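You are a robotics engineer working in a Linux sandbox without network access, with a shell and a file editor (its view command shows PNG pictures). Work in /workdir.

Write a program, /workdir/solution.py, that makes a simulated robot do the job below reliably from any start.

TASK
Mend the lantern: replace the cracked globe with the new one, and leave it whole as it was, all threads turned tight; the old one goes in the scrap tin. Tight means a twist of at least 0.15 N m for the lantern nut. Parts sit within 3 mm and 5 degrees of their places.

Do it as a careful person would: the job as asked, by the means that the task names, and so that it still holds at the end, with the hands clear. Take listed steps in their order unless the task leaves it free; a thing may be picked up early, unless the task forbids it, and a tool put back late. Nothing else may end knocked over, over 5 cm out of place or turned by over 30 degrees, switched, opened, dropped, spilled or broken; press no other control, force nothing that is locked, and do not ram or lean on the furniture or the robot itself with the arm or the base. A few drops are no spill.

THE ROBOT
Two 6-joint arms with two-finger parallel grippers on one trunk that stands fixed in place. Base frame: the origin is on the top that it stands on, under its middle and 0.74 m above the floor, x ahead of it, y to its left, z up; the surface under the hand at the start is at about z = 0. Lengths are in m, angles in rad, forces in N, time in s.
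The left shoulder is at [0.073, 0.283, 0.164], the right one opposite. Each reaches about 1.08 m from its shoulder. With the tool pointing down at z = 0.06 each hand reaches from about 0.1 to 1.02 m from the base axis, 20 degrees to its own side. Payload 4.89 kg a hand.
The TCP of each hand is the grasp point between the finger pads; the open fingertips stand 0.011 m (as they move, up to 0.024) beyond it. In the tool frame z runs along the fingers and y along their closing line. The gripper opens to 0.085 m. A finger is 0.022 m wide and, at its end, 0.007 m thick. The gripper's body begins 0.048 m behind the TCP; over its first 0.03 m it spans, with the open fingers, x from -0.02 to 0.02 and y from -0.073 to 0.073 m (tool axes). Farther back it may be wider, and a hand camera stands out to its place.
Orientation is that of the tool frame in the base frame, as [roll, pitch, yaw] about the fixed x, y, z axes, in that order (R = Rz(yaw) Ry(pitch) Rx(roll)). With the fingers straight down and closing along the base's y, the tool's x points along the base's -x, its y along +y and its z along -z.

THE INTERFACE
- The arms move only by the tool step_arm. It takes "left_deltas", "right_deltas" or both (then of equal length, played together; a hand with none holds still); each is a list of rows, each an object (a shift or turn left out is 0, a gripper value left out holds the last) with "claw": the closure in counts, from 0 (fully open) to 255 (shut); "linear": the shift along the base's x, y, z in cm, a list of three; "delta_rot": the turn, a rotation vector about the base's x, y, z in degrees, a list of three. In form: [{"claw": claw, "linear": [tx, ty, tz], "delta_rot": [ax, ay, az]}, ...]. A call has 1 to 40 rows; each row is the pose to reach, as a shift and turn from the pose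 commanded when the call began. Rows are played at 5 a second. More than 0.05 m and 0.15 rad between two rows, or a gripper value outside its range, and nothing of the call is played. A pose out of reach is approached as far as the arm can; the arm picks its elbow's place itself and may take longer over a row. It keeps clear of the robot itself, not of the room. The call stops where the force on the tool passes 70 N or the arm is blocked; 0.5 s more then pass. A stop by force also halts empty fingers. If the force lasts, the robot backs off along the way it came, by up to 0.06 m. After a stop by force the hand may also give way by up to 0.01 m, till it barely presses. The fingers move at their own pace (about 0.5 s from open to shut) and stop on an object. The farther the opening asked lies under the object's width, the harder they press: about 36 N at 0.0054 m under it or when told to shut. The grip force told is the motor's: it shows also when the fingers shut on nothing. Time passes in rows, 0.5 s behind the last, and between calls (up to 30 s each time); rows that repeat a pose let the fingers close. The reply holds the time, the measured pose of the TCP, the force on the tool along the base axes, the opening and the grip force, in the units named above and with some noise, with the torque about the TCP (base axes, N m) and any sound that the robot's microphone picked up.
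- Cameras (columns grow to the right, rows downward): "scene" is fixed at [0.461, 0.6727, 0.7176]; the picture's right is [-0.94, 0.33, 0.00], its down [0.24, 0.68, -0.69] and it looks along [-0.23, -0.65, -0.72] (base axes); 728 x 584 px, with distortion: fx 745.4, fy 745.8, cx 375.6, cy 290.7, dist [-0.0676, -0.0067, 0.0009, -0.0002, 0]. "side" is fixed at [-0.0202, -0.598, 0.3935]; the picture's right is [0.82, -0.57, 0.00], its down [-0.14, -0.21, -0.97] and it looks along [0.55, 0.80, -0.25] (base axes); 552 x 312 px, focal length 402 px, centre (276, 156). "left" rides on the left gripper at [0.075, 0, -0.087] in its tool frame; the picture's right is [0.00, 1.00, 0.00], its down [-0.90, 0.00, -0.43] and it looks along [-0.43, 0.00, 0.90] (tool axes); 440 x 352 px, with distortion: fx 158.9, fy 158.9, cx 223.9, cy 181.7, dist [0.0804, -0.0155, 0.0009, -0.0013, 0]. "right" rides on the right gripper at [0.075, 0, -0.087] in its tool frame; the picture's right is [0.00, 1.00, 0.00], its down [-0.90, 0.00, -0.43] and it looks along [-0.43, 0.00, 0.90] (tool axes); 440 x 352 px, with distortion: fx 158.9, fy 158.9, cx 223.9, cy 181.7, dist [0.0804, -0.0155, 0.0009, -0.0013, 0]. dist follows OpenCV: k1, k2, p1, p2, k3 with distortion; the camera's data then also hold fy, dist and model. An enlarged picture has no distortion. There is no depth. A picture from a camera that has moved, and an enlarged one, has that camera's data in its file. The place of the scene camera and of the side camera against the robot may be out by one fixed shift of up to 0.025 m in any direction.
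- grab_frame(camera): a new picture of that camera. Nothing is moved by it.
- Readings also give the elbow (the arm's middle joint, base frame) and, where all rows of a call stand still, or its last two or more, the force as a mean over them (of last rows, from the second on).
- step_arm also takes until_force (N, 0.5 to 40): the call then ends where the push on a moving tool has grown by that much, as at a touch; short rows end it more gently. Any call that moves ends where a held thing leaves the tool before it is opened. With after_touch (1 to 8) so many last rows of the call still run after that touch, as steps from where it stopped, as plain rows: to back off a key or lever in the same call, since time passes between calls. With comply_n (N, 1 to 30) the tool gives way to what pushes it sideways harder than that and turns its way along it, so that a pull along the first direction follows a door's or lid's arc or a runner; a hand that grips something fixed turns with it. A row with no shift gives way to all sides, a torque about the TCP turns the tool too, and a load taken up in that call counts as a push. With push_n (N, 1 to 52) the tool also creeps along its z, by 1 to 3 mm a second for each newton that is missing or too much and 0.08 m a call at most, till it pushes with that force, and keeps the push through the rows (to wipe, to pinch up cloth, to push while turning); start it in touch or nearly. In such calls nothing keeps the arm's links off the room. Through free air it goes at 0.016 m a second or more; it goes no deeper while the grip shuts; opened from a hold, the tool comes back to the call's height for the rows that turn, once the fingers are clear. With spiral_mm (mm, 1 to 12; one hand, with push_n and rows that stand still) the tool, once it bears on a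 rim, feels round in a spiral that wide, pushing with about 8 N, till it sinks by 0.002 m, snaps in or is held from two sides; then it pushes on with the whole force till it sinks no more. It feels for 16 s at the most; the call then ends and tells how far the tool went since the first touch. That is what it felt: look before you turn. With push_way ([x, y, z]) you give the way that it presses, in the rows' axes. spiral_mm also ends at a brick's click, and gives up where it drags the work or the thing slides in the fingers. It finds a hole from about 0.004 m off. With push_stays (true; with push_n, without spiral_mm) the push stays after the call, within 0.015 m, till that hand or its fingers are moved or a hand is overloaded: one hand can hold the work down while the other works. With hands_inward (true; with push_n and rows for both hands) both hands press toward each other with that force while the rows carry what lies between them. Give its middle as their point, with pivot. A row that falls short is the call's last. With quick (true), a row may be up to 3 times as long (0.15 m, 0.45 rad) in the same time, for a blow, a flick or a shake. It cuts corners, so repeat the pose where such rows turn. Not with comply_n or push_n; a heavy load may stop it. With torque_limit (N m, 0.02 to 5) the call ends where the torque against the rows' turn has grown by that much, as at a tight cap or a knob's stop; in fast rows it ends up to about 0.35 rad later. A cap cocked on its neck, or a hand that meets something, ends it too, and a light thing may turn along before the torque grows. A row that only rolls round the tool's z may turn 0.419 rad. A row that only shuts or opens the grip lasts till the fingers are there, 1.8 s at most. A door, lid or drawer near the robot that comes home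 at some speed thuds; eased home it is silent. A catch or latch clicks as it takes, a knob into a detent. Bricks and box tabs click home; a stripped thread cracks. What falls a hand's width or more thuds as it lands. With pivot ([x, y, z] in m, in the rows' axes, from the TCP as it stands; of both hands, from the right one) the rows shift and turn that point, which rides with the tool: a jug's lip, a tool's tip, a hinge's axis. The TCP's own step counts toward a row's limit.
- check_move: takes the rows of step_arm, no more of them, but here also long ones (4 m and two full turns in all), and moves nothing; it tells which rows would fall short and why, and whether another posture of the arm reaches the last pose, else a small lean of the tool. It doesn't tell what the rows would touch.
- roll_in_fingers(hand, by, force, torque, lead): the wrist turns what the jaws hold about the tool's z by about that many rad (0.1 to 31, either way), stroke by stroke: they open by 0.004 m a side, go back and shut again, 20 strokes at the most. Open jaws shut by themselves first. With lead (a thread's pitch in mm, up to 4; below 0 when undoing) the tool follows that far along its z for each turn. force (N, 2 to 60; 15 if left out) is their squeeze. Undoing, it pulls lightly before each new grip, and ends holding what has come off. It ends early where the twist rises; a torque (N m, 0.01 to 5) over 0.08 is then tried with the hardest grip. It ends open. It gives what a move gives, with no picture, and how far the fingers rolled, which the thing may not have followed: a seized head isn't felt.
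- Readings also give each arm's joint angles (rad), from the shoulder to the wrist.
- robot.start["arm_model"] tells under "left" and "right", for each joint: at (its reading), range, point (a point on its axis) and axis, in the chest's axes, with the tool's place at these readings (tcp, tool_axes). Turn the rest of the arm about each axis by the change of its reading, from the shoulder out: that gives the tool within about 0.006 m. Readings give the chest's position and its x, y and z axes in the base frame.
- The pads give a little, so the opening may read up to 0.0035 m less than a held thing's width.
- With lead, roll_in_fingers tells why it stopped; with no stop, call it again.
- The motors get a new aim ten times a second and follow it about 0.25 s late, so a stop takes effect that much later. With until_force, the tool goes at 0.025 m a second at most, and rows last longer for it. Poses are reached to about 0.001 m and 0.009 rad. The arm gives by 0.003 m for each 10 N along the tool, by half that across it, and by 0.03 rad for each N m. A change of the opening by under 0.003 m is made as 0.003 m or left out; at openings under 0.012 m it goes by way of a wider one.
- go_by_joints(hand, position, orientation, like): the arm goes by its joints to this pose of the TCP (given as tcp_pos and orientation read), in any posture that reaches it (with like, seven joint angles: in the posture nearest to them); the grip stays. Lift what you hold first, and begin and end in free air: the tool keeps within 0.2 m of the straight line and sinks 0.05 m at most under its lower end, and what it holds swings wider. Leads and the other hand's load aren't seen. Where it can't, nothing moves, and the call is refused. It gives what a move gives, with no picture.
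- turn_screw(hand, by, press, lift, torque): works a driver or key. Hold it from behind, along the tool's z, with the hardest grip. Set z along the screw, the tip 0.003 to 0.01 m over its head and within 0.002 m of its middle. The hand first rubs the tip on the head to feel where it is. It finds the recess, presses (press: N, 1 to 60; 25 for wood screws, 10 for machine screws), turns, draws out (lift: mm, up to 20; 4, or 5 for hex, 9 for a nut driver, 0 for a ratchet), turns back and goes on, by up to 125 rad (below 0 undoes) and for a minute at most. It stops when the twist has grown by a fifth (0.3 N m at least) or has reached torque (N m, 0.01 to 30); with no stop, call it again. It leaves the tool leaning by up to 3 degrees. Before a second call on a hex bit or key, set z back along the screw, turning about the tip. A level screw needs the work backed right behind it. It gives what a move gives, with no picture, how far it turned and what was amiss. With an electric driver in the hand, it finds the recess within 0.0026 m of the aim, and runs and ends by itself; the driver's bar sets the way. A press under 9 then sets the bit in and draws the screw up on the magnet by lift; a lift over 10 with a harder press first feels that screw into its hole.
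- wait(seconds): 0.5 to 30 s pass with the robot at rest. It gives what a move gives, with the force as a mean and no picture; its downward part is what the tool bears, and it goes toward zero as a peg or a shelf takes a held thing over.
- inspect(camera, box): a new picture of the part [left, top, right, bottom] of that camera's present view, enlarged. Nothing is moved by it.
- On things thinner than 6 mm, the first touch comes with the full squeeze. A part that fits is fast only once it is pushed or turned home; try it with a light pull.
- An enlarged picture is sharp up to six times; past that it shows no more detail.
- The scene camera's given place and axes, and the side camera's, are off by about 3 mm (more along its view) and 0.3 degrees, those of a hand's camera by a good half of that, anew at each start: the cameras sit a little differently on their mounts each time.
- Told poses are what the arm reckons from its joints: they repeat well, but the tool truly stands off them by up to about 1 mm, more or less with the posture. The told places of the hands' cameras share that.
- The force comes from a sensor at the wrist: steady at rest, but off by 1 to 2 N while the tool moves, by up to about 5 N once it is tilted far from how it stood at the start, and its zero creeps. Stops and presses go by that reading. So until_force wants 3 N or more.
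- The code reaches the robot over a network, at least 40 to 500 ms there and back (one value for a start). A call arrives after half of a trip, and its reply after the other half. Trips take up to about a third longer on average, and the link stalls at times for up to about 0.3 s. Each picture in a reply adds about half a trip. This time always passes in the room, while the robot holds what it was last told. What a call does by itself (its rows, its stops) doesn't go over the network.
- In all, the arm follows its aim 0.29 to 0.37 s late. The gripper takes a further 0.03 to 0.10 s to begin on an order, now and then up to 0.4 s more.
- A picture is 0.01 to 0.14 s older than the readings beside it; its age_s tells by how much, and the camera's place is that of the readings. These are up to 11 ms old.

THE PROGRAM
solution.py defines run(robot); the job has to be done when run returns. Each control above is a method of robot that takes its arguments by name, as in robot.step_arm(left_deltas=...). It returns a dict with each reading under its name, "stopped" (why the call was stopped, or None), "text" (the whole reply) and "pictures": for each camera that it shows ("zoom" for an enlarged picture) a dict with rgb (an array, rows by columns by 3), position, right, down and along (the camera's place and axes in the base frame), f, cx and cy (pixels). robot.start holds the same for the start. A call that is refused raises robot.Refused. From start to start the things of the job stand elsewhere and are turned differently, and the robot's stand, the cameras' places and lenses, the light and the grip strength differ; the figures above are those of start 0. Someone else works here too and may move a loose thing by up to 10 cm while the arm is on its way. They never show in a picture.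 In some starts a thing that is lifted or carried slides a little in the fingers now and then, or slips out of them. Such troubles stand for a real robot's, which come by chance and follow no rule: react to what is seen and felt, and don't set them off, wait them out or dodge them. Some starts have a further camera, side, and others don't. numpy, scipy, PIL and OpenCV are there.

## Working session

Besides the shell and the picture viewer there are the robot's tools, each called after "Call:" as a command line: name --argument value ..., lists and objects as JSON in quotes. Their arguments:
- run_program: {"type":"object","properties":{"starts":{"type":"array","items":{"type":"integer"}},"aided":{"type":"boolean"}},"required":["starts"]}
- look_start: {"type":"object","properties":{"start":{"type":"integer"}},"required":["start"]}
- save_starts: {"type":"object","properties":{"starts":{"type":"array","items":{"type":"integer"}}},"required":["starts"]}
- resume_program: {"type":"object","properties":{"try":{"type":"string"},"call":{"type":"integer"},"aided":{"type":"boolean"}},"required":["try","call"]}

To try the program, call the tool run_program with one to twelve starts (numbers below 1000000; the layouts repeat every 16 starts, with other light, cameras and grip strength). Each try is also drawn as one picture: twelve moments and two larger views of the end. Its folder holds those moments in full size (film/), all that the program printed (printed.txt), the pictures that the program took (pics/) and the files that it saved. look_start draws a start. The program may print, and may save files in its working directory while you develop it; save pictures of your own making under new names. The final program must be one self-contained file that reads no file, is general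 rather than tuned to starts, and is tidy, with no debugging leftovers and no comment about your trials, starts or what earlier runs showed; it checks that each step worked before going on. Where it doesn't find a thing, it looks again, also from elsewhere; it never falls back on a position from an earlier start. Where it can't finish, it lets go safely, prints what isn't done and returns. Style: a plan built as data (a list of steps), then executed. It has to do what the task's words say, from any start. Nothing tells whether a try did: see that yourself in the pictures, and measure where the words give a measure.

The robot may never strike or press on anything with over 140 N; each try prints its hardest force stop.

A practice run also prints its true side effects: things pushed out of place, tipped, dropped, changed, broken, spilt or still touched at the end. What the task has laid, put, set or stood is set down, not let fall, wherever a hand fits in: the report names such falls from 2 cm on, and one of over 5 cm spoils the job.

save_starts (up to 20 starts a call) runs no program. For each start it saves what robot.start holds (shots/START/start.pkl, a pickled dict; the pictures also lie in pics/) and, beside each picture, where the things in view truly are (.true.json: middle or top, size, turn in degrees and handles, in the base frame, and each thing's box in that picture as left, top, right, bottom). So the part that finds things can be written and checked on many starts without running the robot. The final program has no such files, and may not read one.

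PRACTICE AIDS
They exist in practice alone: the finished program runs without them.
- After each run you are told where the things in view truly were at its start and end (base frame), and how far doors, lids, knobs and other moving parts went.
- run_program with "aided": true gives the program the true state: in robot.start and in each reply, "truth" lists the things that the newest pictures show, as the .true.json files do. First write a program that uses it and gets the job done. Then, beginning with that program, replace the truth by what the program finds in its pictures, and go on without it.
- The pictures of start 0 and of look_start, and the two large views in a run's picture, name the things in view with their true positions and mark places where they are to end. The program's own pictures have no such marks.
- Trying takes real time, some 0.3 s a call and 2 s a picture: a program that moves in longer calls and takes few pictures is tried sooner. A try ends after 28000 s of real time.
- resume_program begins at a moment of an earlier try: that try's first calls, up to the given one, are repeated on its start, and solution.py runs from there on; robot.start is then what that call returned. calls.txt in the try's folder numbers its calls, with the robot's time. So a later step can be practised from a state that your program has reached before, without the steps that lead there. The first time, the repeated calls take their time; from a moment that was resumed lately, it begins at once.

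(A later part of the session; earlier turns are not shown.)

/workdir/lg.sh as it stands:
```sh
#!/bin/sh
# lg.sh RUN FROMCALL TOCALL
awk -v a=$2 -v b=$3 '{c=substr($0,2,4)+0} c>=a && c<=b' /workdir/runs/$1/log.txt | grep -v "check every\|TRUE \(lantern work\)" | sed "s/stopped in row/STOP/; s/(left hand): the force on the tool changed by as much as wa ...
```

Call:
run_program --starts '[32,33,34,35,36,37,38,39,40,41,46,47]' --aided true

```text
start 32: the program ran to its end; ended at 890 s after 426 calls; force stops 0; side effects: none; picture: runs/014_start32/film.png
truly, at the start (base frame, m): lantern tank middle [0.344, 0.1, 0.086], turned -87.0 degrees; globe middle [0.353, 0.223, 0.057], turned -146.0 degrees; lantern hood middle [0.344, 0.1, 0.17], turned -87.0 degrees; lantern nut middle [0.341, 0.148, 0.155], turned -87.0 degrees; lantern nut middle [0.346, 0.052, 0.155], turned -87.0 degrees; cracked globe middle [0.344, 0.1, 0.097], turned -87.0 degrees; scrap tin top [0.331, -0.097, 0.016], turned -89.0 degrees; lantern leaflet middle [0.586, 0.045, 0.133], turned -94.0 degrees; left sixth garden window middle [0.83, -0.118, 0.229], turned to 0.0 degrees (shut 0.0, open 70.0); right fifth garden window middle [0.83, 0.468, 0.229], turned to 0.0 degrees (shut 0.0, open 70.0); scrap tin middle [0.331, -0.097, 0.025], turned -89.0 degrees
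truly, at the end (base frame, m): lantern tank middle [0.344, 0.102, 0.086], turned -88.0 degrees; globe middle [0.344, 0.101, 0.097], turned -174.0 degrees; lantern hood middle [0.345, 0.102, 0.169], turned -88.0 degrees; lantern nut middle [0.343, 0.15, 0.155], turned 146.0 degrees; lantern nut middle [0.346, 0.054, 0.155], turned -174.0 degrees; cracked globe middle [0.33, -0.097, 0.061], turned -44.0 degrees; scrap tin top [0.331, -0.097, 0.016], turned -89.0 degrees; scrap tin middle [0.331, -0.097, 0.025], turned -89.0 degrees; right sixth garden window middle [0.83, -0.632, 0.229], turned to 0.0 degrees (shut 0.0, open 70.0); lantern leaflet middle [0.586, 0.045, 0.133], turned -94.0 degrees; lantern work board middle [0.307, 0.112, 0.006], turned -89.0 degrees
truly, parts that move: left sixth garden window turns from 0 (shut) to 70 (open) degrees: 0 at the start, 0 to 0 on the way, 0 at the end; right fifth garden window turns from 0 (shut) to 70 (open) degrees: 0 at the start, 0 to 0 on the way, 0 at the end; right sixth garden window turns from 0 (shut) to 70 (open) degrees: 0 at the start, 0 to 0 on the way, 0 at the end
[152] Trying to put the hood aside: the hood isn't between the fingers.
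[404] The first nut took a twist of 0.31 N m.
[422] The second nut took a twist of 0.30 N m.
[426] The lantern is mended.
sim time 889.3 calls 426 pictures 140 cpu 30

start 33: the program ran to its end; ended at 977 s after 444 calls; force stops 0; side effects: none; picture: runs/014_start33/film.png
truly, at the start (base frame, m): lantern tank middle [0.373, -0.008, 0.086], turned -110.0 degrees; globe middle [0.404, 0.181, 0.057], turned -8.0 degrees; lantern hood middle [0.373, -0.008, 0.17], turned -110.0 degrees; lantern nut middle [0.389, 0.037, 0.155], turned -110.0 degrees; lantern nut middle [0.357, -0.054, 0.155], turned -110.0 degrees; cracked globe middle [0.373, -0.008, 0.097], turned -110.0 degrees; scrap tin top [0.358, -0.173, 0.016], turned -93.0 degrees; left sixth garden window middle [0.88, -0.169, 0.229], turned to 0.0 degrees (shut 0.0, open 70.0); lantern leaflet middle [0.655, -0.049, 0.133], turned -87.0 degrees; right sixth garden window middle [0.88, -0.682, 0.229], turned to 0.0 degrees (shut 0.0, open 70.0)
truly, at the end (base frame, m): lantern tank middle [0.373, -0.007, 0.086], turned -110.0 degrees; globe middle [0.373, -0.008, 0.097], turned -71.0 degrees; lantern hood middle [0.374, -0.008, 0.169], turned -110.0 degrees; lantern nut middle [0.39, 0.038, 0.155], turned 39.0 degrees; lantern nut middle [0.357, -0.052, 0.155], turned -169.0 degrees; cracked globe middle [0.358, -0.173, 0.061], turned -45.0 degrees; scrap tin top [0.358, -0.173, 0.016], turned -93.0 degrees; scrap tin middle [0.358, -0.173, 0.025], turned -93.0 degrees; lantern work board middle [0.35, 0.038, 0.006], turned -93.0 degrees; lantern leaflet middle [0.655, -0.049, 0.133], turned -87.0 degrees
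truly, parts that move: left sixth garden window turns from 0 (shut) to 70 (open) degrees: 0 at the start, 0 to 0 on the way, 0 at the end; right sixth garden window turns from 0 (shut) to 70 (open) degrees: 0 at the start, 0 to 0 on the way, 0 at the end
[398] The first nut took a twist of 0.24 N m.
[440] The second nut took a twist of 0.24 N m.
[444] The lantern is mended.
sim time 976.5 calls 444 pictures 139 cpu 30

start 34: the program ran to its end; ended at 1075 s after 457 calls; force stops 0; side effects: none; picture: runs/014_start34/film.png
truly, at the start (base frame, m): lantern tank middle [0.341, 0.049, 0.086], turned -119.0 degrees; globe middle [0.391, 0.187, 0.057], turned 105.0 degrees; lantern hood middle [0.341, 0.049, 0.17], turned -119.0 degrees; lantern nut middle [0.364, 0.091, 0.155], turned -119.0 degrees; lantern nut middle [0.317, 0.007, 0.155], turned -119.0 degrees; cracked globe middle [0.341, 0.049, 0.097], turned -119.0 degrees; scrap tin top [0.321, -0.147, 0.016], turned -92.0 degrees; left sixth garden window middle [0.83, -0.118, 0.229], turned to 0.0 degrees (shut 0.0, open 70.0); lantern leaflet middle [0.599, 0.096, 0.133], turned -91.0 degrees; scrap tin middle [0.321, -0.147, 0.025], turned -92.0 degrees; right fifth garden window middle [0.83, 0.468, 0.229], turned to 0.0 degrees (shut 0.0, open 70.0)
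truly, at the end (base frame, m): lantern tank middle [0.34, 0.047, 0.086], turned -119.0 degrees; globe middle [0.34, 0.047, 0.097], turned 46.0 degrees; lantern hood middle [0.34, 0.046, 0.17], turned -119.0 degrees; lantern nut middle [0.372, 0.312, 0.02], turned 89.0 degrees; lantern nut middle [0.317, 0.006, 0.155], turned 57.0 degrees; cracked globe middle [0.322, -0.149, 0.061], turned -46.0 degrees; scrap tin top [0.321, -0.148, 0.016], turned -92.0 degrees; right sixth garden window middle [0.83, -0.632, 0.229], turned to 0.0 degrees (shut 0.0, open 70.0); lantern leaflet middle [0.599, 0.096, 0.133], turned -91.0 degrees
truly, parts that move: left sixth garden window turns from 0 (shut) to 70 (open) degrees: 0 at the start, 0 to 0 on the way, 0 at the end; right fifth garden window turns from 0 (shut) to 70 (open) degrees: 0 at the start, 0 to 0 on the way, 0 at the end; right sixth garden window turns from 0 (shut) to 70 (open) degrees: 0 at the start, 0 to 0 on the way, 0 at the end
[322] Trying to set the second nut on its rod: stopped in row 12 (left hand): the held thing left the tool.
[351] Trying to set the second nut on its rod: the second nut isn't where it seemed to be.
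[377] Trying to set the second nut on its rod: the second nut isn't where it seemed to be.
[403] Trying to set the second nut on its rod: the second nut isn't where it seemed to be.
[429] Trying to set the second nut on its rod: the second nut isn't where it seemed to be.
[455] Trying to set the second nut on its rod: the second nut isn't where it seemed to be.
[457] Not done: set the second nut on its rod; screw the second nut down; tighten the first nut; tighten the second nut; see that the cracked globe is still in the tin; take the hand away.
sim time 1074.6 calls 457 pictures 139 cpu 38

start 35: the program ran to its end; ended at 951 s after 476 calls; force stops 0; side effects: none; picture: runs/014_start35/film.png
truly, at the start (base frame, m): lantern tank middle [0.387, 0.215, 0.086], turned -105.0 degrees; globe middle [0.457, 0.345, 0.057], turned 139.0 degrees; lantern hood middle [0.387, 0.215, 0.17], turned -105.0 degrees; lantern nut middle [0.4, 0.262, 0.155], turned -105.0 degrees; lantern nut middle [0.375, 0.169, 0.155], turned -105.0 degrees; cracked globe middle [0.387, 0.215, 0.097], turned -105.0 degrees; scrap tin top [0.352, 0.013, 0.016], turned -14.0 degrees; scrap tin middle [0.352, 0.013, 0.025], turned -14.0 degrees; lantern work board middle [0.355, 0.144, 0.006], turned -93.0 degrees; lantern leaflet middle [0.646, 0.052, 0.133], turned -91.0 degrees
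truly, at the end (base frame, m): lantern tank middle [0.385, 0.209, 0.086], turned -102.0 degrees; globe middle [0.386, 0.209, 0.097], turned 36.0 degrees; lantern hood middle [0.386, 0.209, 0.169], turned -102.0 degrees; lantern nut middle [0.395, 0.256, 0.155], turned -142.0 degrees; lantern nut middle [0.374, 0.162, 0.155], turned -53.0 degrees; cracked globe middle [0.353, 0.017, 0.061], turned -46.0 degrees; scrap tin top [0.352, 0.014, 0.016], turned -14.0 degrees; scrap tin middle [0.352, 0.014, 0.025], turned -14.0 degrees; lantern work board middle [0.355, 0.144, 0.006], turned -93.0 degrees; lantern leaflet middle [0.646, 0.052, 0.133], turned -91.0 degrees; right sixth garden window middle [0.88, -0.582, 0.229], turned to 0.0 degrees (shut 0.0, open 70.0)
truly, parts that move: right sixth garden window turns from 0 (shut) to 70 (open) degrees: 0 at the start, 0 to 0 on the way, 0 at the end
[68] Trying to unscrew the first nut: the first nut is stuck.
[170] Trying to put the hood aside: the hood isn't between the fingers.
[179] Trying to put the hood aside: the hood isn't between the fingers.
[188] Trying to put the hood aside: the hood isn't between the fingers.
[444] The first nut took a twist of 0.26 N m.
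[471] The second nut took a twist of 0.25 N m.
[476] The lantern is mended.
sim time 951.1 calls 476 pictures 156 cpu 33

start 36: the program ran to its end; ended at 577 s after 241 calls; force stops 0; side effects: none; picture: runs/014_start36/film.png
truly, at the start (base frame, m): lantern tank middle [0.295, 0.047, 0.086], turned -103.0 degrees; globe middle [0.284, 0.182, 0.057], turned -59.0 degrees; lantern hood middle [0.295, 0.047, 0.17], turned -103.0 degrees; lantern nut middle [0.306, 0.094, 0.155], turned -103.0 degrees; lantern nut middle [0.284, 0.0, 0.155], turned -103.0 degrees; cracked globe middle [0.295, 0.047, 0.097], turned -103.0 degrees; scrap tin top [0.303, -0.163, 0.016], turned -125.0 degrees; lantern leaflet middle [0.586, -0.073, 0.133], turned -93.0 degrees; left sixth garden window middle [0.83, -0.218, 0.229], turned to 0.0 degrees (shut 0.0, open 70.0); right fifth garden window middle [0.83, 0.368, 0.229], turned to 0.0 degrees (shut 0.0, open 70.0); scrap tin middle [0.303, -0.163, 0.025], turned -125.0 degrees; lantern work board middle [0.307, -0.031, 0.006], turned -90.0 degrees
truly, at the end (base frame, m): lantern tank middle [0.295, 0.047, 0.086], turned -103.0 degrees; globe middle [0.295, 0.047, 0.097], turned -132.0 degrees; lantern hood middle [0.264, -0.291, 0.038], turned 180.0 degrees; lantern nut middle [0.364, -0.291, 0.02], turned 37.0 degrees; lantern nut middle [0.384, 0.23, 0.02], turned -173.0 degrees; cracked globe middle [0.302, -0.163, 0.061], turned -39.0 degrees; scrap tin top [0.303, -0.163, 0.016], turned -125.0 degrees; lantern work board middle [0.307, -0.031, 0.006], turned -90.0 degrees; scrap tin middle [0.303, -0.163, 0.025], turned -125.0 degrees; lantern leaflet middle [0.586, -0.073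, 0.133], turned -93.0 degrees; left sixth garden window middle [0.83, -0.218, 0.229], turned to 0.0 degrees (shut 0.0, open 70.0)
truly, parts that move: left sixth garden window turns from 0 (shut) to 70 (open) degrees: 0 at the start, 0 to 0 on the way, 0 at the end; right fifth garden window turns from 0 (shut) to 70 (open) degrees: 0 at the start, 0 to 0 on the way, 0 at the end
[223] Trying to put the hood back: the hand finds no room.
[226] Trying to put the hood back: the hand finds no room.
[229] Trying to put the hood back: the hand finds no room.
[232] Trying to put the hood back: the hand finds no room.
[235] Trying to put the hood back: the hand finds no room.
[238] Trying to put the hood back: the hand finds no room.
[241] Not done: put the hood back; set the first nut on its rod; screw the first nut down; set the second nut on its rod; screw the second nut down; tighten the first nut; tighten the second nut; see that the cracked globe is still in the tin; take the hand away.
sim time 576.4 calls 241 pictures 74 cpu 19

start 37: the program ran to its end; ended at 1055 s after 428 calls; force stops 0; side effects: none; picture: runs/014_start37/film.png
truly, at the start (base frame, m): lantern tank middle [0.354, 0.235, 0.086], turned -123.0 degrees; globe middle [0.353, 0.393, 0.057], turned -63.0 degrees; lantern hood middle [0.355, 0.235, 0.17], turned -123.0 degrees; lantern nut middle [0.38, 0.276, 0.155], turned -123.0 degrees; lantern nut middle [0.328, 0.195, 0.155], turned -123.0 degrees; cracked globe middle [0.354, 0.235, 0.097], turned -123.0 degrees; scrap tin top [0.384, -0.007, 0.016], turned -91.0 degrees; right sixth garden window middle [0.88, -0.482, 0.229], turned to 0.0 degrees (shut 0.0, open 70.0)
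truly, at the end (base frame, m): lantern tank middle [0.353, 0.235, 0.086], turned -123.0 degrees; globe middle [0.353, 0.235, 0.097], turned -141.0 degrees; lantern hood middle [0.353, 0.235, 0.169], turned -124.0 degrees; lantern nut middle [0.379, 0.275, 0.155], turned 172.0 degrees; lantern nut middle [0.327, 0.195, 0.155], turned 144.0 degrees; cracked globe middle [0.383, -0.006, 0.061], turned -46.0 degrees; scrap tin top [0.384, -0.007, 0.016], turned -91.0 degrees; scrap tin middle [0.384, -0.007, 0.025], turned -91.0 degrees; right sixth garden window middle [0.88, -0.482, 0.229], turned to 0.0 degrees (shut 0.0, open 70.0); lantern work board middle [0.366, 0.203, 0.006], turned -90.0 degrees
truly, parts that move: right sixth garden window turns from 0 (shut) to 70 (open) degrees: 0 at the start, 0 to 0 on the way, 0 at the end
[389] The first nut took a twist of 0.31 N m.
[424] The second nut took a twist of 0.24 N m.
[428] The lantern is mended.
sim time 1054.1 calls 428 pictures 138 cpu 32

start 38: the program ran to its end; ended at 822 s after 376 calls; force stops 0; side effects: none; picture: runs/014_start38/film.png
truly, at the start (base frame, m): lantern tank middle [0.268, 0.025, 0.086], turned -82.0 degrees; globe middle [0.385, 0.15, 0.057], turned 85.0 degrees; lantern hood middle [0.268, 0.025, 0.17], turned -82.0 degrees; lantern nut middle [0.261, 0.073, 0.155], turned -82.0 degrees; lantern nut middle [0.275, -0.022, 0.155], turned -82.0 degrees; cracked globe middle [0.268, 0.025, 0.097], turned -82.0 degrees; scrap tin top [0.336, -0.153, 0.016], turned -90.0 degrees; right fifth garden window middle [0.83, 0.468, 0.229], turned to 0.0 degrees (shut 0.0, open 70.0); lantern leaflet middle [0.594, 0.028, 0.133], turned -83.0 degrees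; scrap tin middle [0.336, -0.153, 0.025], turned -90.0 degrees; left sixth garden window middle [0.83, -0.118, 0.229], turned to 0.0 degrees (shut 0.0, open 70.0)
truly, at the end (base frame, m): lantern tank middle [0.269, 0.025, 0.086], turned -81.0 degrees; globe middle [0.269, 0.024, 0.097], turned 49.0 degrees; lantern hood middle [0.27, 0.025, 0.17], turned -81.0 degrees; lantern nut middle [0.267, 0.287, 0.02], turned -156.0 degrees; lantern nut middle [0.276, -0.023, 0.156], turned 42.0 degrees; cracked globe middle [0.337, -0.154, 0.061], turned -30.0 degrees; scrap tin top [0.336, -0.153, 0.016], turned -90.0 degrees; right sixth garden window middle [0.83, -0.632, 0.229], turned to 0.0 degrees (shut 0.0, open 70.0); lantern work board middle [0.315, 0.057, 0.006], turned -90.0 degrees
truly, parts that move: right fifth garden window turns from 0 (shut) to 70 (open) degrees: 0 at the start, 0 to 0 on the way, 0 at the end; left sixth garden window turns from 0 (shut) to 70 (open) degrees: 0 at the start, 0 to 0 on the way, 0 at the end; right sixth garden window turns from 0 (shut) to 70 (open) degrees: 0 at the start, 0 to 0 on the way, 0 at the end
[324] Trying to set the second nut on its rod: the second nut is stuck.
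[334] Trying to set the second nut on its rod: the second nut isn't between the fingers.
[350] Trying to set the second nut on its rod: the hand finds no room.
[358] Trying to set the second nut on its rod: the hand finds no room.
[366] Trying to set the second nut on its rod: the hand finds no room.
[374] Trying to set the second nut on its rod: the hand finds no room.
[376] Not done: set the second nut on its rod; screw the second nut down; tighten the first nut; tighten the second nut; see that the cracked globe is still in the tin; take the hand away.
sim time 822.0 calls 376 pictures 113 cpu 33

start 39: the program ran to its end; ended at 955 s after 479 calls; force stops 0; side effects: none; picture: runs/014_start39/film.png
truly, at the start (base frame, m): lantern tank middle [0.286, 0.122, 0.086], turned -106.0 degrees; globe middle [0.326, 0.256, 0.057], turned 73.0 degrees; lantern hood middle [0.286, 0.122, 0.17], turned -106.0 degrees; lantern nut middle [0.299, 0.168, 0.155], turned -106.0 degrees; lantern nut middle [0.272, 0.076, 0.155], turned -106.0 degrees; cracked globe middle [0.286, 0.122, 0.097], turned -106.0 degrees; scrap tin top [0.316, -0.108, 0.016], turned -92.0 degrees; lantern leaflet middle [0.569, 0.179, 0.133], turned -92.0 degrees; scrap tin middle [0.316, -0.108, 0.025], turned -92.0 degrees; lantern work board middle [0.304, 0.103, 0.006], turned -92.0 degrees; right fifth garden window middle [0.83, 0.518, 0.229], turned to 0.0 degrees (shut 0.0, open 70.0)
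truly, at the end (base frame, m): lantern tank middle [0.285, 0.123, 0.086], turned -106.0 degrees; globe middle [0.286, 0.123, 0.097], turned 27.0 degrees; lantern hood middle [0.286, 0.123, 0.169], turned -106.0 degrees; lantern nut middle [0.298, 0.169, 0.155], turned -79.0 degrees; lantern nut middle [0.272, 0.077, 0.155], turned -168.0 degrees; cracked globe middle [0.315, -0.107, 0.061], turned -44.0 degrees; scrap tin top [0.316, -0.108, 0.016], turned -92.0 degrees; scrap tin middle [0.316, -0.108, 0.025], turned -92.0 degrees; right sixth garden window middle [0.83, -0.582, 0.229], turned to 0.0 degrees (shut 0.0, open 70.0); lantern work board middle [0.304, 0.103, 0.006], turned -92.0 degrees
truly, parts that move: right fifth garden window turns from 0 (shut) to 70 (open) degrees: 0 at the start, 0 to 0 on the way, 0 at the end; right sixth garden window turns from 0 (shut) to 70 (open) degrees: 0 at the start, 0 to 0 on the way, 0 at the end
[441] The first nut took a twist of 0.25 N m.
[474] The second nut took a twist of 0.27 N m.
[479] The lantern is mended.
sim time 954.2 calls 479 pictures 139 cpu 30

start 40: the program ran to its end; ended at 1012 s after 422 calls; force stops 0; side effects: none; picture: runs/014_start40/film.png
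truly, at the start (base frame, m): lantern tank middle [0.385, 0.051, 0.086], turned -110.0 degrees; globe middle [0.455, 0.203, 0.057], turned 18.0 degrees; lantern hood middle [0.385, 0.051, 0.17], turned -110.0 degrees; lantern nut middle [0.401, 0.097, 0.155], turned -110.0 degrees; lantern nut middle [0.369, 0.006, 0.155], turned -110.0 degrees; cracked globe middle [0.385, 0.051, 0.097], turned -110.0 degrees; scrap tin top [0.384, -0.208, 0.016], turned -90.0 degrees; lantern leaflet middle [0.626, -0.003, 0.133], turned -93.0 degrees; scrap tin middle [0.384, -0.208, 0.025], turned -90.0 degrees; lantern work board middle [0.362, 0.002, 0.006], turned -90.0 degrees
truly, at the end (base frame, m): lantern tank middle [0.384, 0.051, 0.086], turned -110.0 degrees; globe middle [0.385, 0.051, 0.097], turned -47.0 degrees; lantern hood middle [0.385, 0.051, 0.169], turned -109.0 degrees; lantern nut middle [0.401, 0.096, 0.155], turned -153.0 degrees; lantern nut middle [0.368, 0.006, 0.155], turned -172.0 degrees; cracked globe middle [0.384, -0.207, 0.061], turned -45.0 degrees; scrap tin top [0.384, -0.208, 0.016], turned -90.0 degrees; scrap tin middle [0.384, -0.208, 0.025], turned -90.0 degrees; lantern work board middle [0.362, 0.002, 0.006], turned -90.0 degrees; lantern leaflet middle [0.626, -0.003, 0.133], turned -93.0 degrees
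[397] The first nut took a twist of 0.25 N m.
[417] The second nut took a twist of 0.27 N m.
[422] The lantern is mended.
sim time 1011.1 calls 422 pictures 138 cpu 30

start 41: the program ran to its end; ended at 964 s after 425 calls; force stops 0; side effects: none; picture: runs/014_start41/film.png
truly, at the start (base frame, m): lantern tank middle [0.28, 0.09, 0.086], turned -75.0 degrees; globe middle [0.418, 0.149, 0.057], turned -121.0 degrees; lantern hood middle [0.28, 0.09, 0.17], turned -75.0 degrees; lantern nut middle [0.268, 0.137, 0.155], turned -75.0 degrees; lantern nut middle [0.293, 0.044, 0.155], turned -75.0 degrees; cracked globe middle [0.28, 0.09, 0.097], turned -75.0 degrees; scrap tin top [0.335, -0.121, 0.016], turned -89.0 degrees; right fifth garden window middle [0.83, 0.468, 0.229], turned to 0.0 degrees (shut 0.0, open 70.0); lantern leaflet middle [0.595, 0.074, 0.133], turned -82.0 degrees; left sixth garden window middle [0.83, -0.119, 0.229], turned to 0.0 degrees (shut 0.0, open 70.0); scrap tin middle [0.335, -0.121, 0.025], turned -89.0 degrees; lantern work board middle [0.31, 0.089, 0.006], turned -89.0 degrees
truly, at the end (base frame, m): lantern tank middle [0.281, 0.091, 0.086], turned -75.0 degrees; globe middle [0.281, 0.09, 0.097], turned -166.0 degrees; lantern hood middle [0.281, 0.091, 0.169], turned -75.0 degrees; lantern nut middle [0.268, 0.138, 0.155], turned 103.0 degrees; lantern nut middle [0.293, 0.045, 0.155], turned 15.0 degrees; cracked globe middle [0.335, -0.12, 0.061], turned -46.0 degrees; scrap tin top [0.335, -0.121, 0.016], turned -89.0 degrees; scrap tin middle [0.335, -0.121, 0.025], turned -89.0 degrees; right sixth garden window middle [0.83, -0.632, 0.229], turned to 0.0 degrees (shut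 0.0, open 70.0); lantern work board middle [0.31, 0.089, 0.006], turned -89.0 degrees; lantern leaflet middle [0.595, 0.074, 0.133], turned -82.0 degrees
truly, parts that move: right fifth garden window turns from 0 (shut) to 70 (open) degrees: 0 at the start, 0 to 0 on the way, 0 at the end; left sixth garden window turns from 0 (shut) to 70 (open) degrees: 0 at the start, 0 to 0 on the way, 0 at the end; right sixth garden window turns from 0 (shut) to 70 (open) degrees: 0 at the start, 0 to 0 on the way, 0 at the end
[390] The first nut took a twist of 0.25 N m.
[421] The second nut took a twist of 0.24 N m.
[425] The lantern is mended.
sim time 962.9 calls 425 pictures 140 cpu 29

start 46: the program ran to its end; ended at 864 s after 422 calls; force stops 0; side effects: none; picture: runs/014_start46/film.png
truly, at the start (base frame, m): lantern tank middle [0.345, -0.027, 0.086], turned -72.0 degrees; globe middle [0.308, 0.161, 0.057], turned 56.0 degrees; lantern hood middle [0.345, -0.027, 0.17], turned -72.0 degrees; lantern nut middle [0.331, 0.019, 0.155], turned -72.0 degrees; lantern nut middle [0.36, -0.072, 0.155], turned -72.0 degrees; cracked globe middle [0.345, -0.027, 0.097], turned -72.0 degrees; scrap tin top [0.333, -0.202, 0.016], turned -86.0 degrees; lantern leaflet middle [0.58, -0.113, 0.133], turned -85.0 degrees; left sixth garden window middle [0.83, -0.218, 0.229], turned to 0.0 degrees (shut 0.0, open 70.0); lantern work board middle [0.297, 0.006, 0.006], turned -86.0 degrees
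truly, at the end (base frame, m): lantern tank middle [0.346, -0.026, 0.086], turned -72.0 degrees; globe middle [0.346, -0.026, 0.097], turned 29.0 degrees; lantern hood middle [0.347, -0.026, 0.169], turned -72.0 degrees; lantern nut middle [0.331, 0.02, 0.155], turned -76.0 degrees; lantern nut middle [0.36, -0.072, 0.155], turned -18.0 degrees; cracked globe middle [0.333, -0.202, 0.061], turned -45.0 degrees; scrap tin top [0.333, -0.202, 0.016], turned -86.0 degrees; scrap tin middle [0.333, -0.202, 0.025], turned -86.0 degrees; lantern leaflet middle [0.58, -0.113, 0.133], turned -85.0 degrees; lantern work board middle [0.297, 0.006, 0.006], turned -86.0 degrees; left sixth garden window middle [0.83, -0.218, 0.229], turned to 0.0 degrees (shut 0.0, open 70.0)
truly, parts that move: left sixth garden window turns from 0 (shut) to 70 (open) degrees: 0 at the start, 0 to 0 on the way, 0 at the end
[141] Trying to put the hood aside: the hood isn't between the fingers.
[393] The first nut took a twist of 0.26 N m.
[417] The second nut took a twist of 0.28 N m.
[422] The lantern is mended.
sim time 863.6 calls 422 pictures 139 cpu 34

start 47: the program ran to its end; ended at 990 s after 519 calls; force stops 0; side effects: none; picture: runs/014_start47/film.png
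truly, at the start (base frame, m): lantern tank middle [0.234, 0.197, 0.086], turned -86.0 degrees; globe middle [0.268, 0.328, 0.057], turned -169.0 degrees; lantern hood middle [0.234, 0.197, 0.17], turned -86.0 degrees; lantern nut middle [0.231, 0.245, 0.155], turned -86.0 degrees; lantern nut middle [0.238, 0.149, 0.155], turned -86.0 degrees; cracked globe middle [0.234, 0.197, 0.097], turned -86.0 degrees; scrap tin top [0.274, -0.037, 0.016], turned -92.0 degrees; lantern leaflet middle [0.564, 0.191, 0.133], turned -90.0 degrees; scrap tin middle [0.274, -0.037, 0.025], turned -92.0 degrees; lantern work board middle [0.26, 0.173, 0.006], turned -92.0 degrees; right fifth garden window middle [0.78, 0.568, 0.229], turned to 0.0 degrees (shut 0.0, open 70.0); left sixth garden window middle [0.78, -0.019, 0.229], turned to 0.0 degrees (shut 0.0, open 70.0)
truly, at the end (base frame, m): lantern tank middle [0.234, 0.197, 0.086], turned -86.0 degrees; globe middle [0.234, 0.197, 0.097], turned 167.0 degrees; lantern hood middle [0.234, 0.198, 0.169], turned -86.0 degrees; lantern nut middle [0.23, 0.245, 0.155], turned -36.0 degrees; lantern nut middle [0.237, 0.15, 0.155], turned -78.0 degrees; cracked globe middle [0.273, -0.038, 0.061], turned -44.0 degrees; scrap tin top [0.274, -0.037, 0.016], turned -92.0 degrees; right sixth garden window middle [0.78, -0.532, 0.229], turned to 0.0 degrees (shut 0.0, open 70.0); scrap tin middle [0.274, -0.037, 0.025], turned -92.0 degrees; lantern work board middle [0.26, 0.173, 0.006], turned -92.0 degrees
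truly, parts that move: right fifth garden window turns from 0 (shut) to 70 (open) degrees: 0 at the start, 0 to 0 on the way, 0 at the end; left sixth garden window turns from 0 (shut) to 70 (open) degrees: 0 at the start, 0 to 0 on the way, 0 at the end; right sixth garden window turns from 0 (shut) to 70 (open) degrees: 0 at the start, 0 to 0 on the way, 0 at the end
[487] The first nut took a twist of 0.26 N m.
[514] The second nut took a twist of 0.26 N m.
[519] The lantern is mended.
sim time 990.0 calls 519 pictures 140 cpu 30
```

```bash
cd /workdir && ./lg.sh 014_start38 308 352
```

```text
[ 308 750.8] picture 105 [186, 182, 261, 242]
[ 308 750.8] spot first nut . 0.0060 -> True ([ 0.2757 -0.0221 0.1639] y-92.7 t0.0) [0.93, 0.93, 0.93]
[ 308 750.8] measure first nut -> None ([ 0.2761 -0.0225 0.1631] y-92.4 t0.0)
[ 309 752.8] arm 40 {'torque_limit': 0.12} [0.2755, -0.022, 0.178] yaw -65.3 F [0.4, 0.4, -1.0] Mz 0.03 w 0.0281 g 19.1 STOP 4 (left hand): the torque grew by the amount asked; the commanded
[ 309 752.8] TRUE globe [0.269, 0.024, 0.097] yaw 49.0 tilt 0 [0.052, 0.142]
[ 309 752.8] TRUE lantern hood [0.27, 0.025, 0.169] yaw -81.0 tilt 0 [0.143, 0.195]
[ 309 752.8] TRUE lantern nut [0.276, -0.023, 0.155] yaw 38.0 tilt 0 [0.147, 0.163]
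[ 310 754.3] arm 2 [0.2754, -0.022, 0.178] yaw -61.2 F [-0.5, -0.7, -0.7] Mz 0.01 w 0.0383 g 0.0 
[ 310 754.3] TRUE lantern nut [0.276, -0.023, 0.156] yaw 42.0 tilt 0 [0.148, 0.164]
[ 311 754.3] picture 106 [186, 182, 261, 242]
[ 311 754.3] spot first nut . 0.0060 -> True ([ 0.2762 -0.0225 0.1631] y-92.9 t0.0) [0.97, 0.96, 0.72]
[ 311 754.3] measure first nut -> None ([ 0.2761 -0.0225 0.1632] y-92.9 t0.0)
[ 311 754.3] STEP set the second nut on its rod cpu 32
[ 312 754.3] roomy_pose second nut [0.2945 0.2346 0.0425] -> ([0.2945 0.2346 0.0425] y-43.0 t0.0) 
[ 313 757.1] arm 7 [0.2756, -0.0221, 0.2552] yaw -61.2 F [-0.1, 0.1, -1.2] Mz -0.01 w 0.0383 g 0.0 
[ 314 760.0] arm 10 [0.2937, 0.2352, 0.2549] yaw -42.9 F [-0.5, 0.3, -0.2] Mz 0.0 w 0.0383 g 0.1 
[ 315 762.7] arm 9 [0.2944, 0.2353, 0.0971] yaw -43.0 F [0.2, -0.3, -0.6] Mz 0.03 w 0.0383 g 0.1 
[ 316 764.1] arm 2 [0.2943, 0.2353, 0.0972] yaw -43.0 F [-0.3, -0.4, -0.6] Mz 0.03 w 0.0383 g 0.1 
[ 317 764.1] picture 107 [184, 150, 263, 213]
[ 317 764.1] spot second nut . -> True ([0.2948 0.235 0.028 ] y16.6 t0.0) [0.99, 0.99, 0.99]
[ 318 765.7] arm 2 [0.2943, 0.2352, 0.0876] yaw -43.0 F [0.2, 0.0, -1.0] Mz 0.02 w 0.0383 g 0.0 
[ 319 768.9] arm 11 uf [0.2942, 0.2352, 0.0425] yaw -43.5 F [-0.2, -0.5, 0.0] Mz 0.01 w 0.0383 g 0.0 
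[ 320 768.9] picture 108 [186, 182, 261, 242]
[ 320 768.9] spot second nut . 0.0060 -> True ([0.2947 0.2354 0.028 ] y16.9 t0.0) [0.99, 0.99, 0.99]
[ 320 768.9] measure second nut -> None ([0.2947 0.2354 0.028 ] y16.9 t0.0)
[ 321 770.5] arm 2 [0.2942, 0.2352, 0.0426] yaw -43.5 F [-0.3, -0.3, 0.0] Mz 0.01 w 0.0383 g 0.1 
[ 322 772.0] arm 2 [0.2941, 0.2351, 0.0426] yaw -43.5 F [0.7, -0.5, -0.7] Mz 0.03 w 0.0267 g 19.6 
[ 322 772.0] TRUE lantern nut [0.295, 0.235, 0.02] yaw -157.0 tilt 0 [0.012, 0.028]
[ 322 772.0] TRUE lantern nut [0.276, -0.023, 0.155] yaw 42.0 tilt 0 [0.147, 0.163]
[ 323 772.0] picture 109 [187, 181, 262, 241]
[ 323 772.0] close_on second nut -> None ([ 0.0006 0.0003 -0.0148] y51.7 t0.1)
[ 324 773.2] arm 9 uf [0.294, 0.2351, 0.0424] yaw -43.5 F [-1.2, 0.4, 3.9] Mz 0.0 w 0.0267 g 19.1 STOP 1 
[ 324 773.2] PRINT Trying to set the second nut on its rod: the second nut is stuck.
[ 325 774.2] arm 1 [0.2941, 0.2351, 0.0424] yaw -43.5 F [-4.6, 1.4, 9.0] Mz -0.02 w 0.0267 g 19.8 
[ 326 775.7] arm 2 [0.2941, 0.2351, 0.0424] yaw -43.5 F [0.1, 0.1, -0.8] Mz 0.02 w 0.0383 g 0.0 
[ 327 779.8] arm 16 [0.2935, 0.2356, 0.2548] yaw -43.5 F [0.2, 0.3, -1.0] Mz -0.02 w 0.0383 g 0.1 
[ 328 779.8] roomy_pose second nut [0.2952 0.2348 0.0425] -> ([0.2952 0.2348 0.0425] y-52.0 t0.0) 
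[ 329 782.7] arm 9 [0.2945, 0.2361, 0.0977] yaw -51.8 F [0.2, -0.4, -0.1] Mz 0.02 w 0.0383 g 0.1 
[ 330 783.9] arm 2 [0.2945, 0.2361, 0.0978] yaw -51.8 F [0.2, -0.3, -0.3] Mz 0.02 w 0.0383 g 0.1 
[ 331 783.9] picture 110 [184, 151, 262, 213]
[ 331 783.9] spot second nut . -> True ([0.2953 0.2345 0.028 ] y8.0 t0.0) [0.99, 0.99, 0.99]
[ 332 785.6] arm 2 [0.2941, 0.2353, 0.0876] yaw -51.8 F [0.1, 0.1, -0.7] Mz 0.03 w 0.0383 g 0.1 
[ 333 788.6] arm 11 uf [0.2946, 0.2349, 0.0429] yaw -51.8 F [-0.3, -0.6, -0.6] Mz 0.02 w 0.0383 g 0.2 
[ 333 788.6] TRUE lantern nut [0.267, 0.287, 0.02] yaw -156.0 tilt 0 [0.012, 0.028]
[ 334 788.6] picture 111 [186, 182, 261, 242]
[ 334 788.6] spot second nut . 0.0060 -> False ([0.2953 0.2345 0.028 ] y8.0 t0.0) [0.11, 0.09, 0.07]
[ 334 788.6] PRINT Trying to set the second nut on its rod: the second nut isn't between the fingers.
[ 335 790.0] arm 1 [0.2947, 0.2349, 0.043] yaw -51.8 F [-0.2, -0.2, -0.5] Mz 0.03 w 0.0383 g 0.1 
[ 336 791.7] arm 2 [0.2946, 0.2349, 0.043] yaw -51.8 F [-0.2, -0.7, -0.7] Mz 0.02 w 0.0505 g 0.1 
[ 337 795.8] arm 16 [0.2947, 0.2348, 0.2553] yaw -51.8 F [-0.6, 0.1, -0.6] Mz 0.0 w 0.0505 g 0.1 
[ 338 795.8] roomy_pose second nut [0.2953 0.2345 0.0425] -> ([0.2953 0.2345 0.0425] y-52.0 t0.0) 
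[ 339 798.6] arm 9 [0.2948, 0.2349, 0.0972] yaw -51.8 F [-0.9, 0.5, -1.0] Mz 0.03 w 0.0505 g 0.0 
[ 340 800.1] arm 2 [0.2948, 0.2349, 0.0972] yaw -51.8 F [-0.6, 0.3, -0.5] Mz 0.03 w 0.0383 g 0.0 
[ 341 800.1] picture 112 [184, 150, 263, 213]
[ 341 800.1] spot second nut . -> False ([0.2953 0.2345 0.028 ] y8.0 t0.0) [0.06, 0.06, 0.06]
[ 342 803.8] arm 12 [0.2947, 0.2349, 0.2552] yaw -51.8 F [-0.2, -0.3, -0.9] Mz 0.0 w 0.0383 g 0.1 
[ 343 806.4] arm 9 [0.2945, 0.2353, 0.38] yaw 0.1 F [0.2, 0.4, -1.4] Mz 0.0 w 0.0383 g 0.0 
[ 344 806.4] picture 113 [124, 58, 323, 217]
[ 344 806.4] spot second nut . -> False ([0.2953 0.2345 0.028 ] y8.0 t0.0) [0.11, 0.1, 0.1]
[ 344 806.4] spot second nut . 0.1300 180 -> True ([0.2673 0.2857 0.028 ] y7.6 t0.0) [0.9, 0.89, 0.84]
[ 344 806.4] search second nut -> None 
[ 345 806.4] check left hand would fall short: row 2 (row 2: the arm would meet the robot's body; short by 0.009 m and 0.0 rad; no clear posture reaches the last pose fr
[ 346 806.4] check left hand would fall short: row 2 (row 2: the arm would meet the robot's body; short by 0.009 m and 0.0 rad; no clear posture reaches the last pose fr
[ 347 806.4] check left hand would fall short: row 2 (row 2: the arm would meet the robot's body; short by 0.009 m and 0.0 rad; no clear posture reaches the last pose fr
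[ 348 806.4] check left hand would fall short: row 2 (row 2: the arm would meet the robot's body; short by 0.009 m and 0.0 rad; no clear posture reaches the last pose fr
[ 349 806.4] check left hand would fall short: row 2 (row 2: the arm would meet the robot's body; short by 0.009 m and 0.0 rad; no clear posture reaches the last pose fr
[ 350 806.4] check left hand would fall short: row 2 (row 2: the arm would meet the robot's body; short by 0.009 m and 0.0 rad; no clear posture reaches the last pose fr
[ 350 806.4] PRINT Trying to set the second nut on its rod: the hand finds no room.
[ 351 809.2] arm 1 [0.2945, 0.2354, 0.3799] yaw 0.0 F [0.0, 0.1, -1.3] Mz 0.0 w 0.0383 g 0.1 
[ 352 810.8] arm 2 [0.2946, 0.2353, 0.3799] yaw 0.0 F [-0.1, -0.2, -1.4] Mz 0.0 w 0.0505 g 0.0 
```

```bash
cd /workdir && ./lg.sh 014_start36 216 226; grep -n "parking_pose\|roomy_pose\|board" runs/014_start36/log.txt | grep -v TRUE | cut -c1-200; grep -n "check " runs/014_start36/log.txt | grep -v "check every" | head -8 | cut -c1-220
```

```text
[ 216 544.8] picture 72 [144, 168, 302, 295]
[ 216 544.8] check_grip -> None ([ 0.0002 -0.0001 0.0066] y30.0 t0.2)
[ 217 547.0] arm 2 [0.2951, 0.0479, 0.1351] yaw -103.0 F [0.6, -0.2, -0.5] Mz 0.0 w 0.0851 g 0.0 
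[ 218 550.5] arm 12 uf [0.2946, 0.048, 0.1903] yaw -103.0 F [0.4, -0.6, -1.4] Mz -0.01 w 0.0851 g 0.1 
[ 218 550.5] set_down ([0.2953 0.0478 0.142 ] y-102.8 t0.0) -102.7699 0.0100 -> None 
[ 219 552.7] arm 6 [0.2948, 0.048, 0.2549] yaw -103.0 F [0.9, -0.5, -1.1] Mz -0.01 w 0.0851 g 0.2 
[ 220 554.5] arm 4 [0.2772, -0.0251, 0.2802] yaw -102.4 F [0.8, -0.2, -0.9] Mz 0.0 w 0.0851 g 0.0 
[ 221 554.5] picture 73 [148, 43, 300, 166]
[ 221 554.5] spot lantern . -> True ([ 0.2956 0.048 -0. ] y-102.8 t0.0) [0.69, 0.31, 0.29]
[ 222 554.5] picture 74 [179, 68, 270, 142]
[ 222 554.5] spot new globe . -> True ([0.2956 0.0481 0.142 ] y-102.8 t0.0) [0.71, 0.7, 0.31]
[ 222 554.5] stands_at new globe [0.2956 0.048 0.142 ] 0.0030 -> True 
[ 222 554.5] STEP put the hood back cpu 19
[ 223 554.5] check left hand would fall short: row 2 (row 2: the arm would meet the other arm; short by 0.112 m and 0.0 rad; another posture of the arm reaches the last 
[ 223 554.5] PRINT Trying to put the hood back: the hand finds no room.
[ 224 557.3] arm 1 [0.2773, -0.025, 0.2802] yaw -102.4 F [1.0, -0.1, -0.8] Mz 0.0 w 0.0851 g 0.0 
[ 225 558.7] arm 2 [0.2773, -0.025, 0.2802] yaw -102.4 F [1.0, 0.0, -0.9] Mz 0.0 w 0.0851 g 0.0 
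[ 226 558.7] check left hand would fall short: row 2 (row 2: the arm would meet the other arm; short by 0.112 m and 0.0 rad; another posture of the arm reaches the last 
[ 226 558.7] PRINT Trying to put the hood back: the hand finds no room.
17:[   8   16.5]   board ([ 0.3047 -0.0304  0.012 ] y0.6 t0.0) [0.1288 0.3079] globe ([0.2826 0.1809 0.102 ] y0.0 t0.0) tin ([ 0.3017 -0.1627  0.037 ] y-34.6 t0.0)
137:[  68  184.4]   parking_pose first nut -> ([0.3847 0.2296 0.0425] y-90.0 t0.0) 
247:[ 125  366.3]   parking_pose second nut -> ([ 0.3647 -0.2904  0.0425] y-60.0 t0.0) 
296:[ 153  417.0]   parking_pose hood -> ([ 0.2647 -0.2904  0.0635] y-90.0 t0.0) 
348:[ 181  470.6]   roomy_pose cracked globe [ 0.3025 -0.1622  0.099 ] -> ([ 0.3025 -0.1622  0.099 ] y-45.0 t0.0) 
377:[ 195  501.9]   roomy_pose new globe [0.2846 0.1818 0.095 ] -> ([0.2846 0.1818 0.095 ] y-30.0 t0.0) 
292:[ 150  417.0]    check left hand would fall short: row 2 (row 2: the arm would meet the other arm; short by 0.118 m and 0.0 rad; no clear posture reaches the last pose from 
293:[ 151  417.0]    check left hand would fall short: row 2 (row 2: the arm would meet the other arm; short by 0.131 m and 0.0 rad; no clear posture reaches the last pose from 
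294:[ 152  417.0]    check left hand would fall short: row 2 (row 2: the arm would meet the other arm; short by 0.059 m and 0.0 rad; another posture of the arm reaches the last 
425:[ 223  554.5]    check left hand would fall short: row 2 (row 2: the arm would meet the other arm; short by 0.112 m and 0.0 rad; another posture of the arm reaches the last 
429:[ 226  558.7]    check left hand would fall short: row 2 (row 2: the arm would meet the other arm; short by 0.112 m and 0.0 rad; another posture of the arm reaches the last 
433:[ 229  561.7]    check left hand would fall short: row 2 (row 2: the arm would meet the other arm; short by 0.111 m and 0.0 rad; another posture of the arm reaches the last 
437:[ 232  564.7]    check left hand would fall short: row 2 (row 2: the arm would meet the other arm; short by 0.111 m and 0.0 rad; another posture of the arm reaches the last 
441:[ 235  567.7]    check left hand would fall short: row 2 (row 2: the arm would meet the other arm; short by 0.111 m and 0.0 rad; another posture of the arm reaches the last 
```

```bash
cd /workdir && ./lg.sh 014_start35 160 200 | grep -v " arm "
```

```text
[ 161 380.2] set_down ([0.3513 0.4044 0.028 ] y-120.0 t0.0) -120.0000 -> None 
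[ 162 380.2] picture 54 [184, 150, 263, 213]
[ 162 380.2] spot second nut . -> True ([0.3512 0.4042 0.028 ] y-116.6 t0.0) [0.97, 0.68, 0.66]
[ 162 380.2] stands_at second nut [0.3516 0.4041 0.028 ] 0.0100 -> True 
[ 162 380.2] STEP put the hood aside cpu 19
[ 167 389.8] picture 55 [144, 108, 301, 233]
[ 167 389.8] spot hood . -> True ([0.3839 0.2081 0.1476] y-102.7 t0.0) [0.57, 0.57, 0.57]
[ 170 393.7] picture 56 [135, 121, 310, 261]
[ 170 393.7] spot hood . 0.0060 -> False ([0.3839 0.2081 0.1476] y-102.7 t0.0) [0.37, 0.37, 0.31]
[ 170 393.7] PRINT Trying to put the hood aside: the hood isn't between the fingers.
[ 176 399.9] picture 57 [145, 108, 301, 233]
[ 176 399.9] spot hood . -> True ([0.3842 0.2079 0.1476] y-102.8 t0.0) [0.6, 0.6, 0.59]
[ 179 403.8] picture 58 [136, 121, 312, 261]
[ 179 403.8] spot hood . 0.0060 -> False ([0.3842 0.2079 0.1476] y-102.8 t0.0) [0.39, 0.39, 0.33]
[ 179 403.8] PRINT Trying to put the hood aside: the hood isn't between the fingers.
[ 185 410.1] picture 59 [145, 108, 301, 233]
[ 185 410.1] spot hood . -> True ([0.384 0.208 0.1476] y-103.1 t0.0) [0.59, 0.59, 0.59]
[ 188 414.2] picture 60 [134, 121, 310, 262]
[ 188 414.2] spot hood . 0.0060 -> False ([0.384 0.208 0.1476] y-103.1 t0.0) [0.39, 0.39, 0.39]
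[ 188 414.2] PRINT Trying to put the hood aside: the hood isn't between the fingers.
[ 194 420.6] picture 61 [145, 109, 301, 233]
[ 194 420.6] spot hood . -> True ([0.384 0.2079 0.1476] y-103.2 t0.0) [0.6, 0.6, 0.6]
[ 197 424.6] picture 62 [136, 121, 311, 261]
[ 197 424.6] spot hood . 0.0060 -> True ([0.3838 0.2083 0.1476] y-102.8 t0.0) [0.41, 0.41, 0.2]
[ 197 424.6] measure hood -> None ([0.3838 0.2083 0.1476] y-102.8 t0.0)
[ 200 427.6] picture 63 [135, 121, 311, 262]
[ 200 427.6] close_on hood -> None ([ 0.0003 0.0002 -0.0468] y-89.8 t0.2)
```

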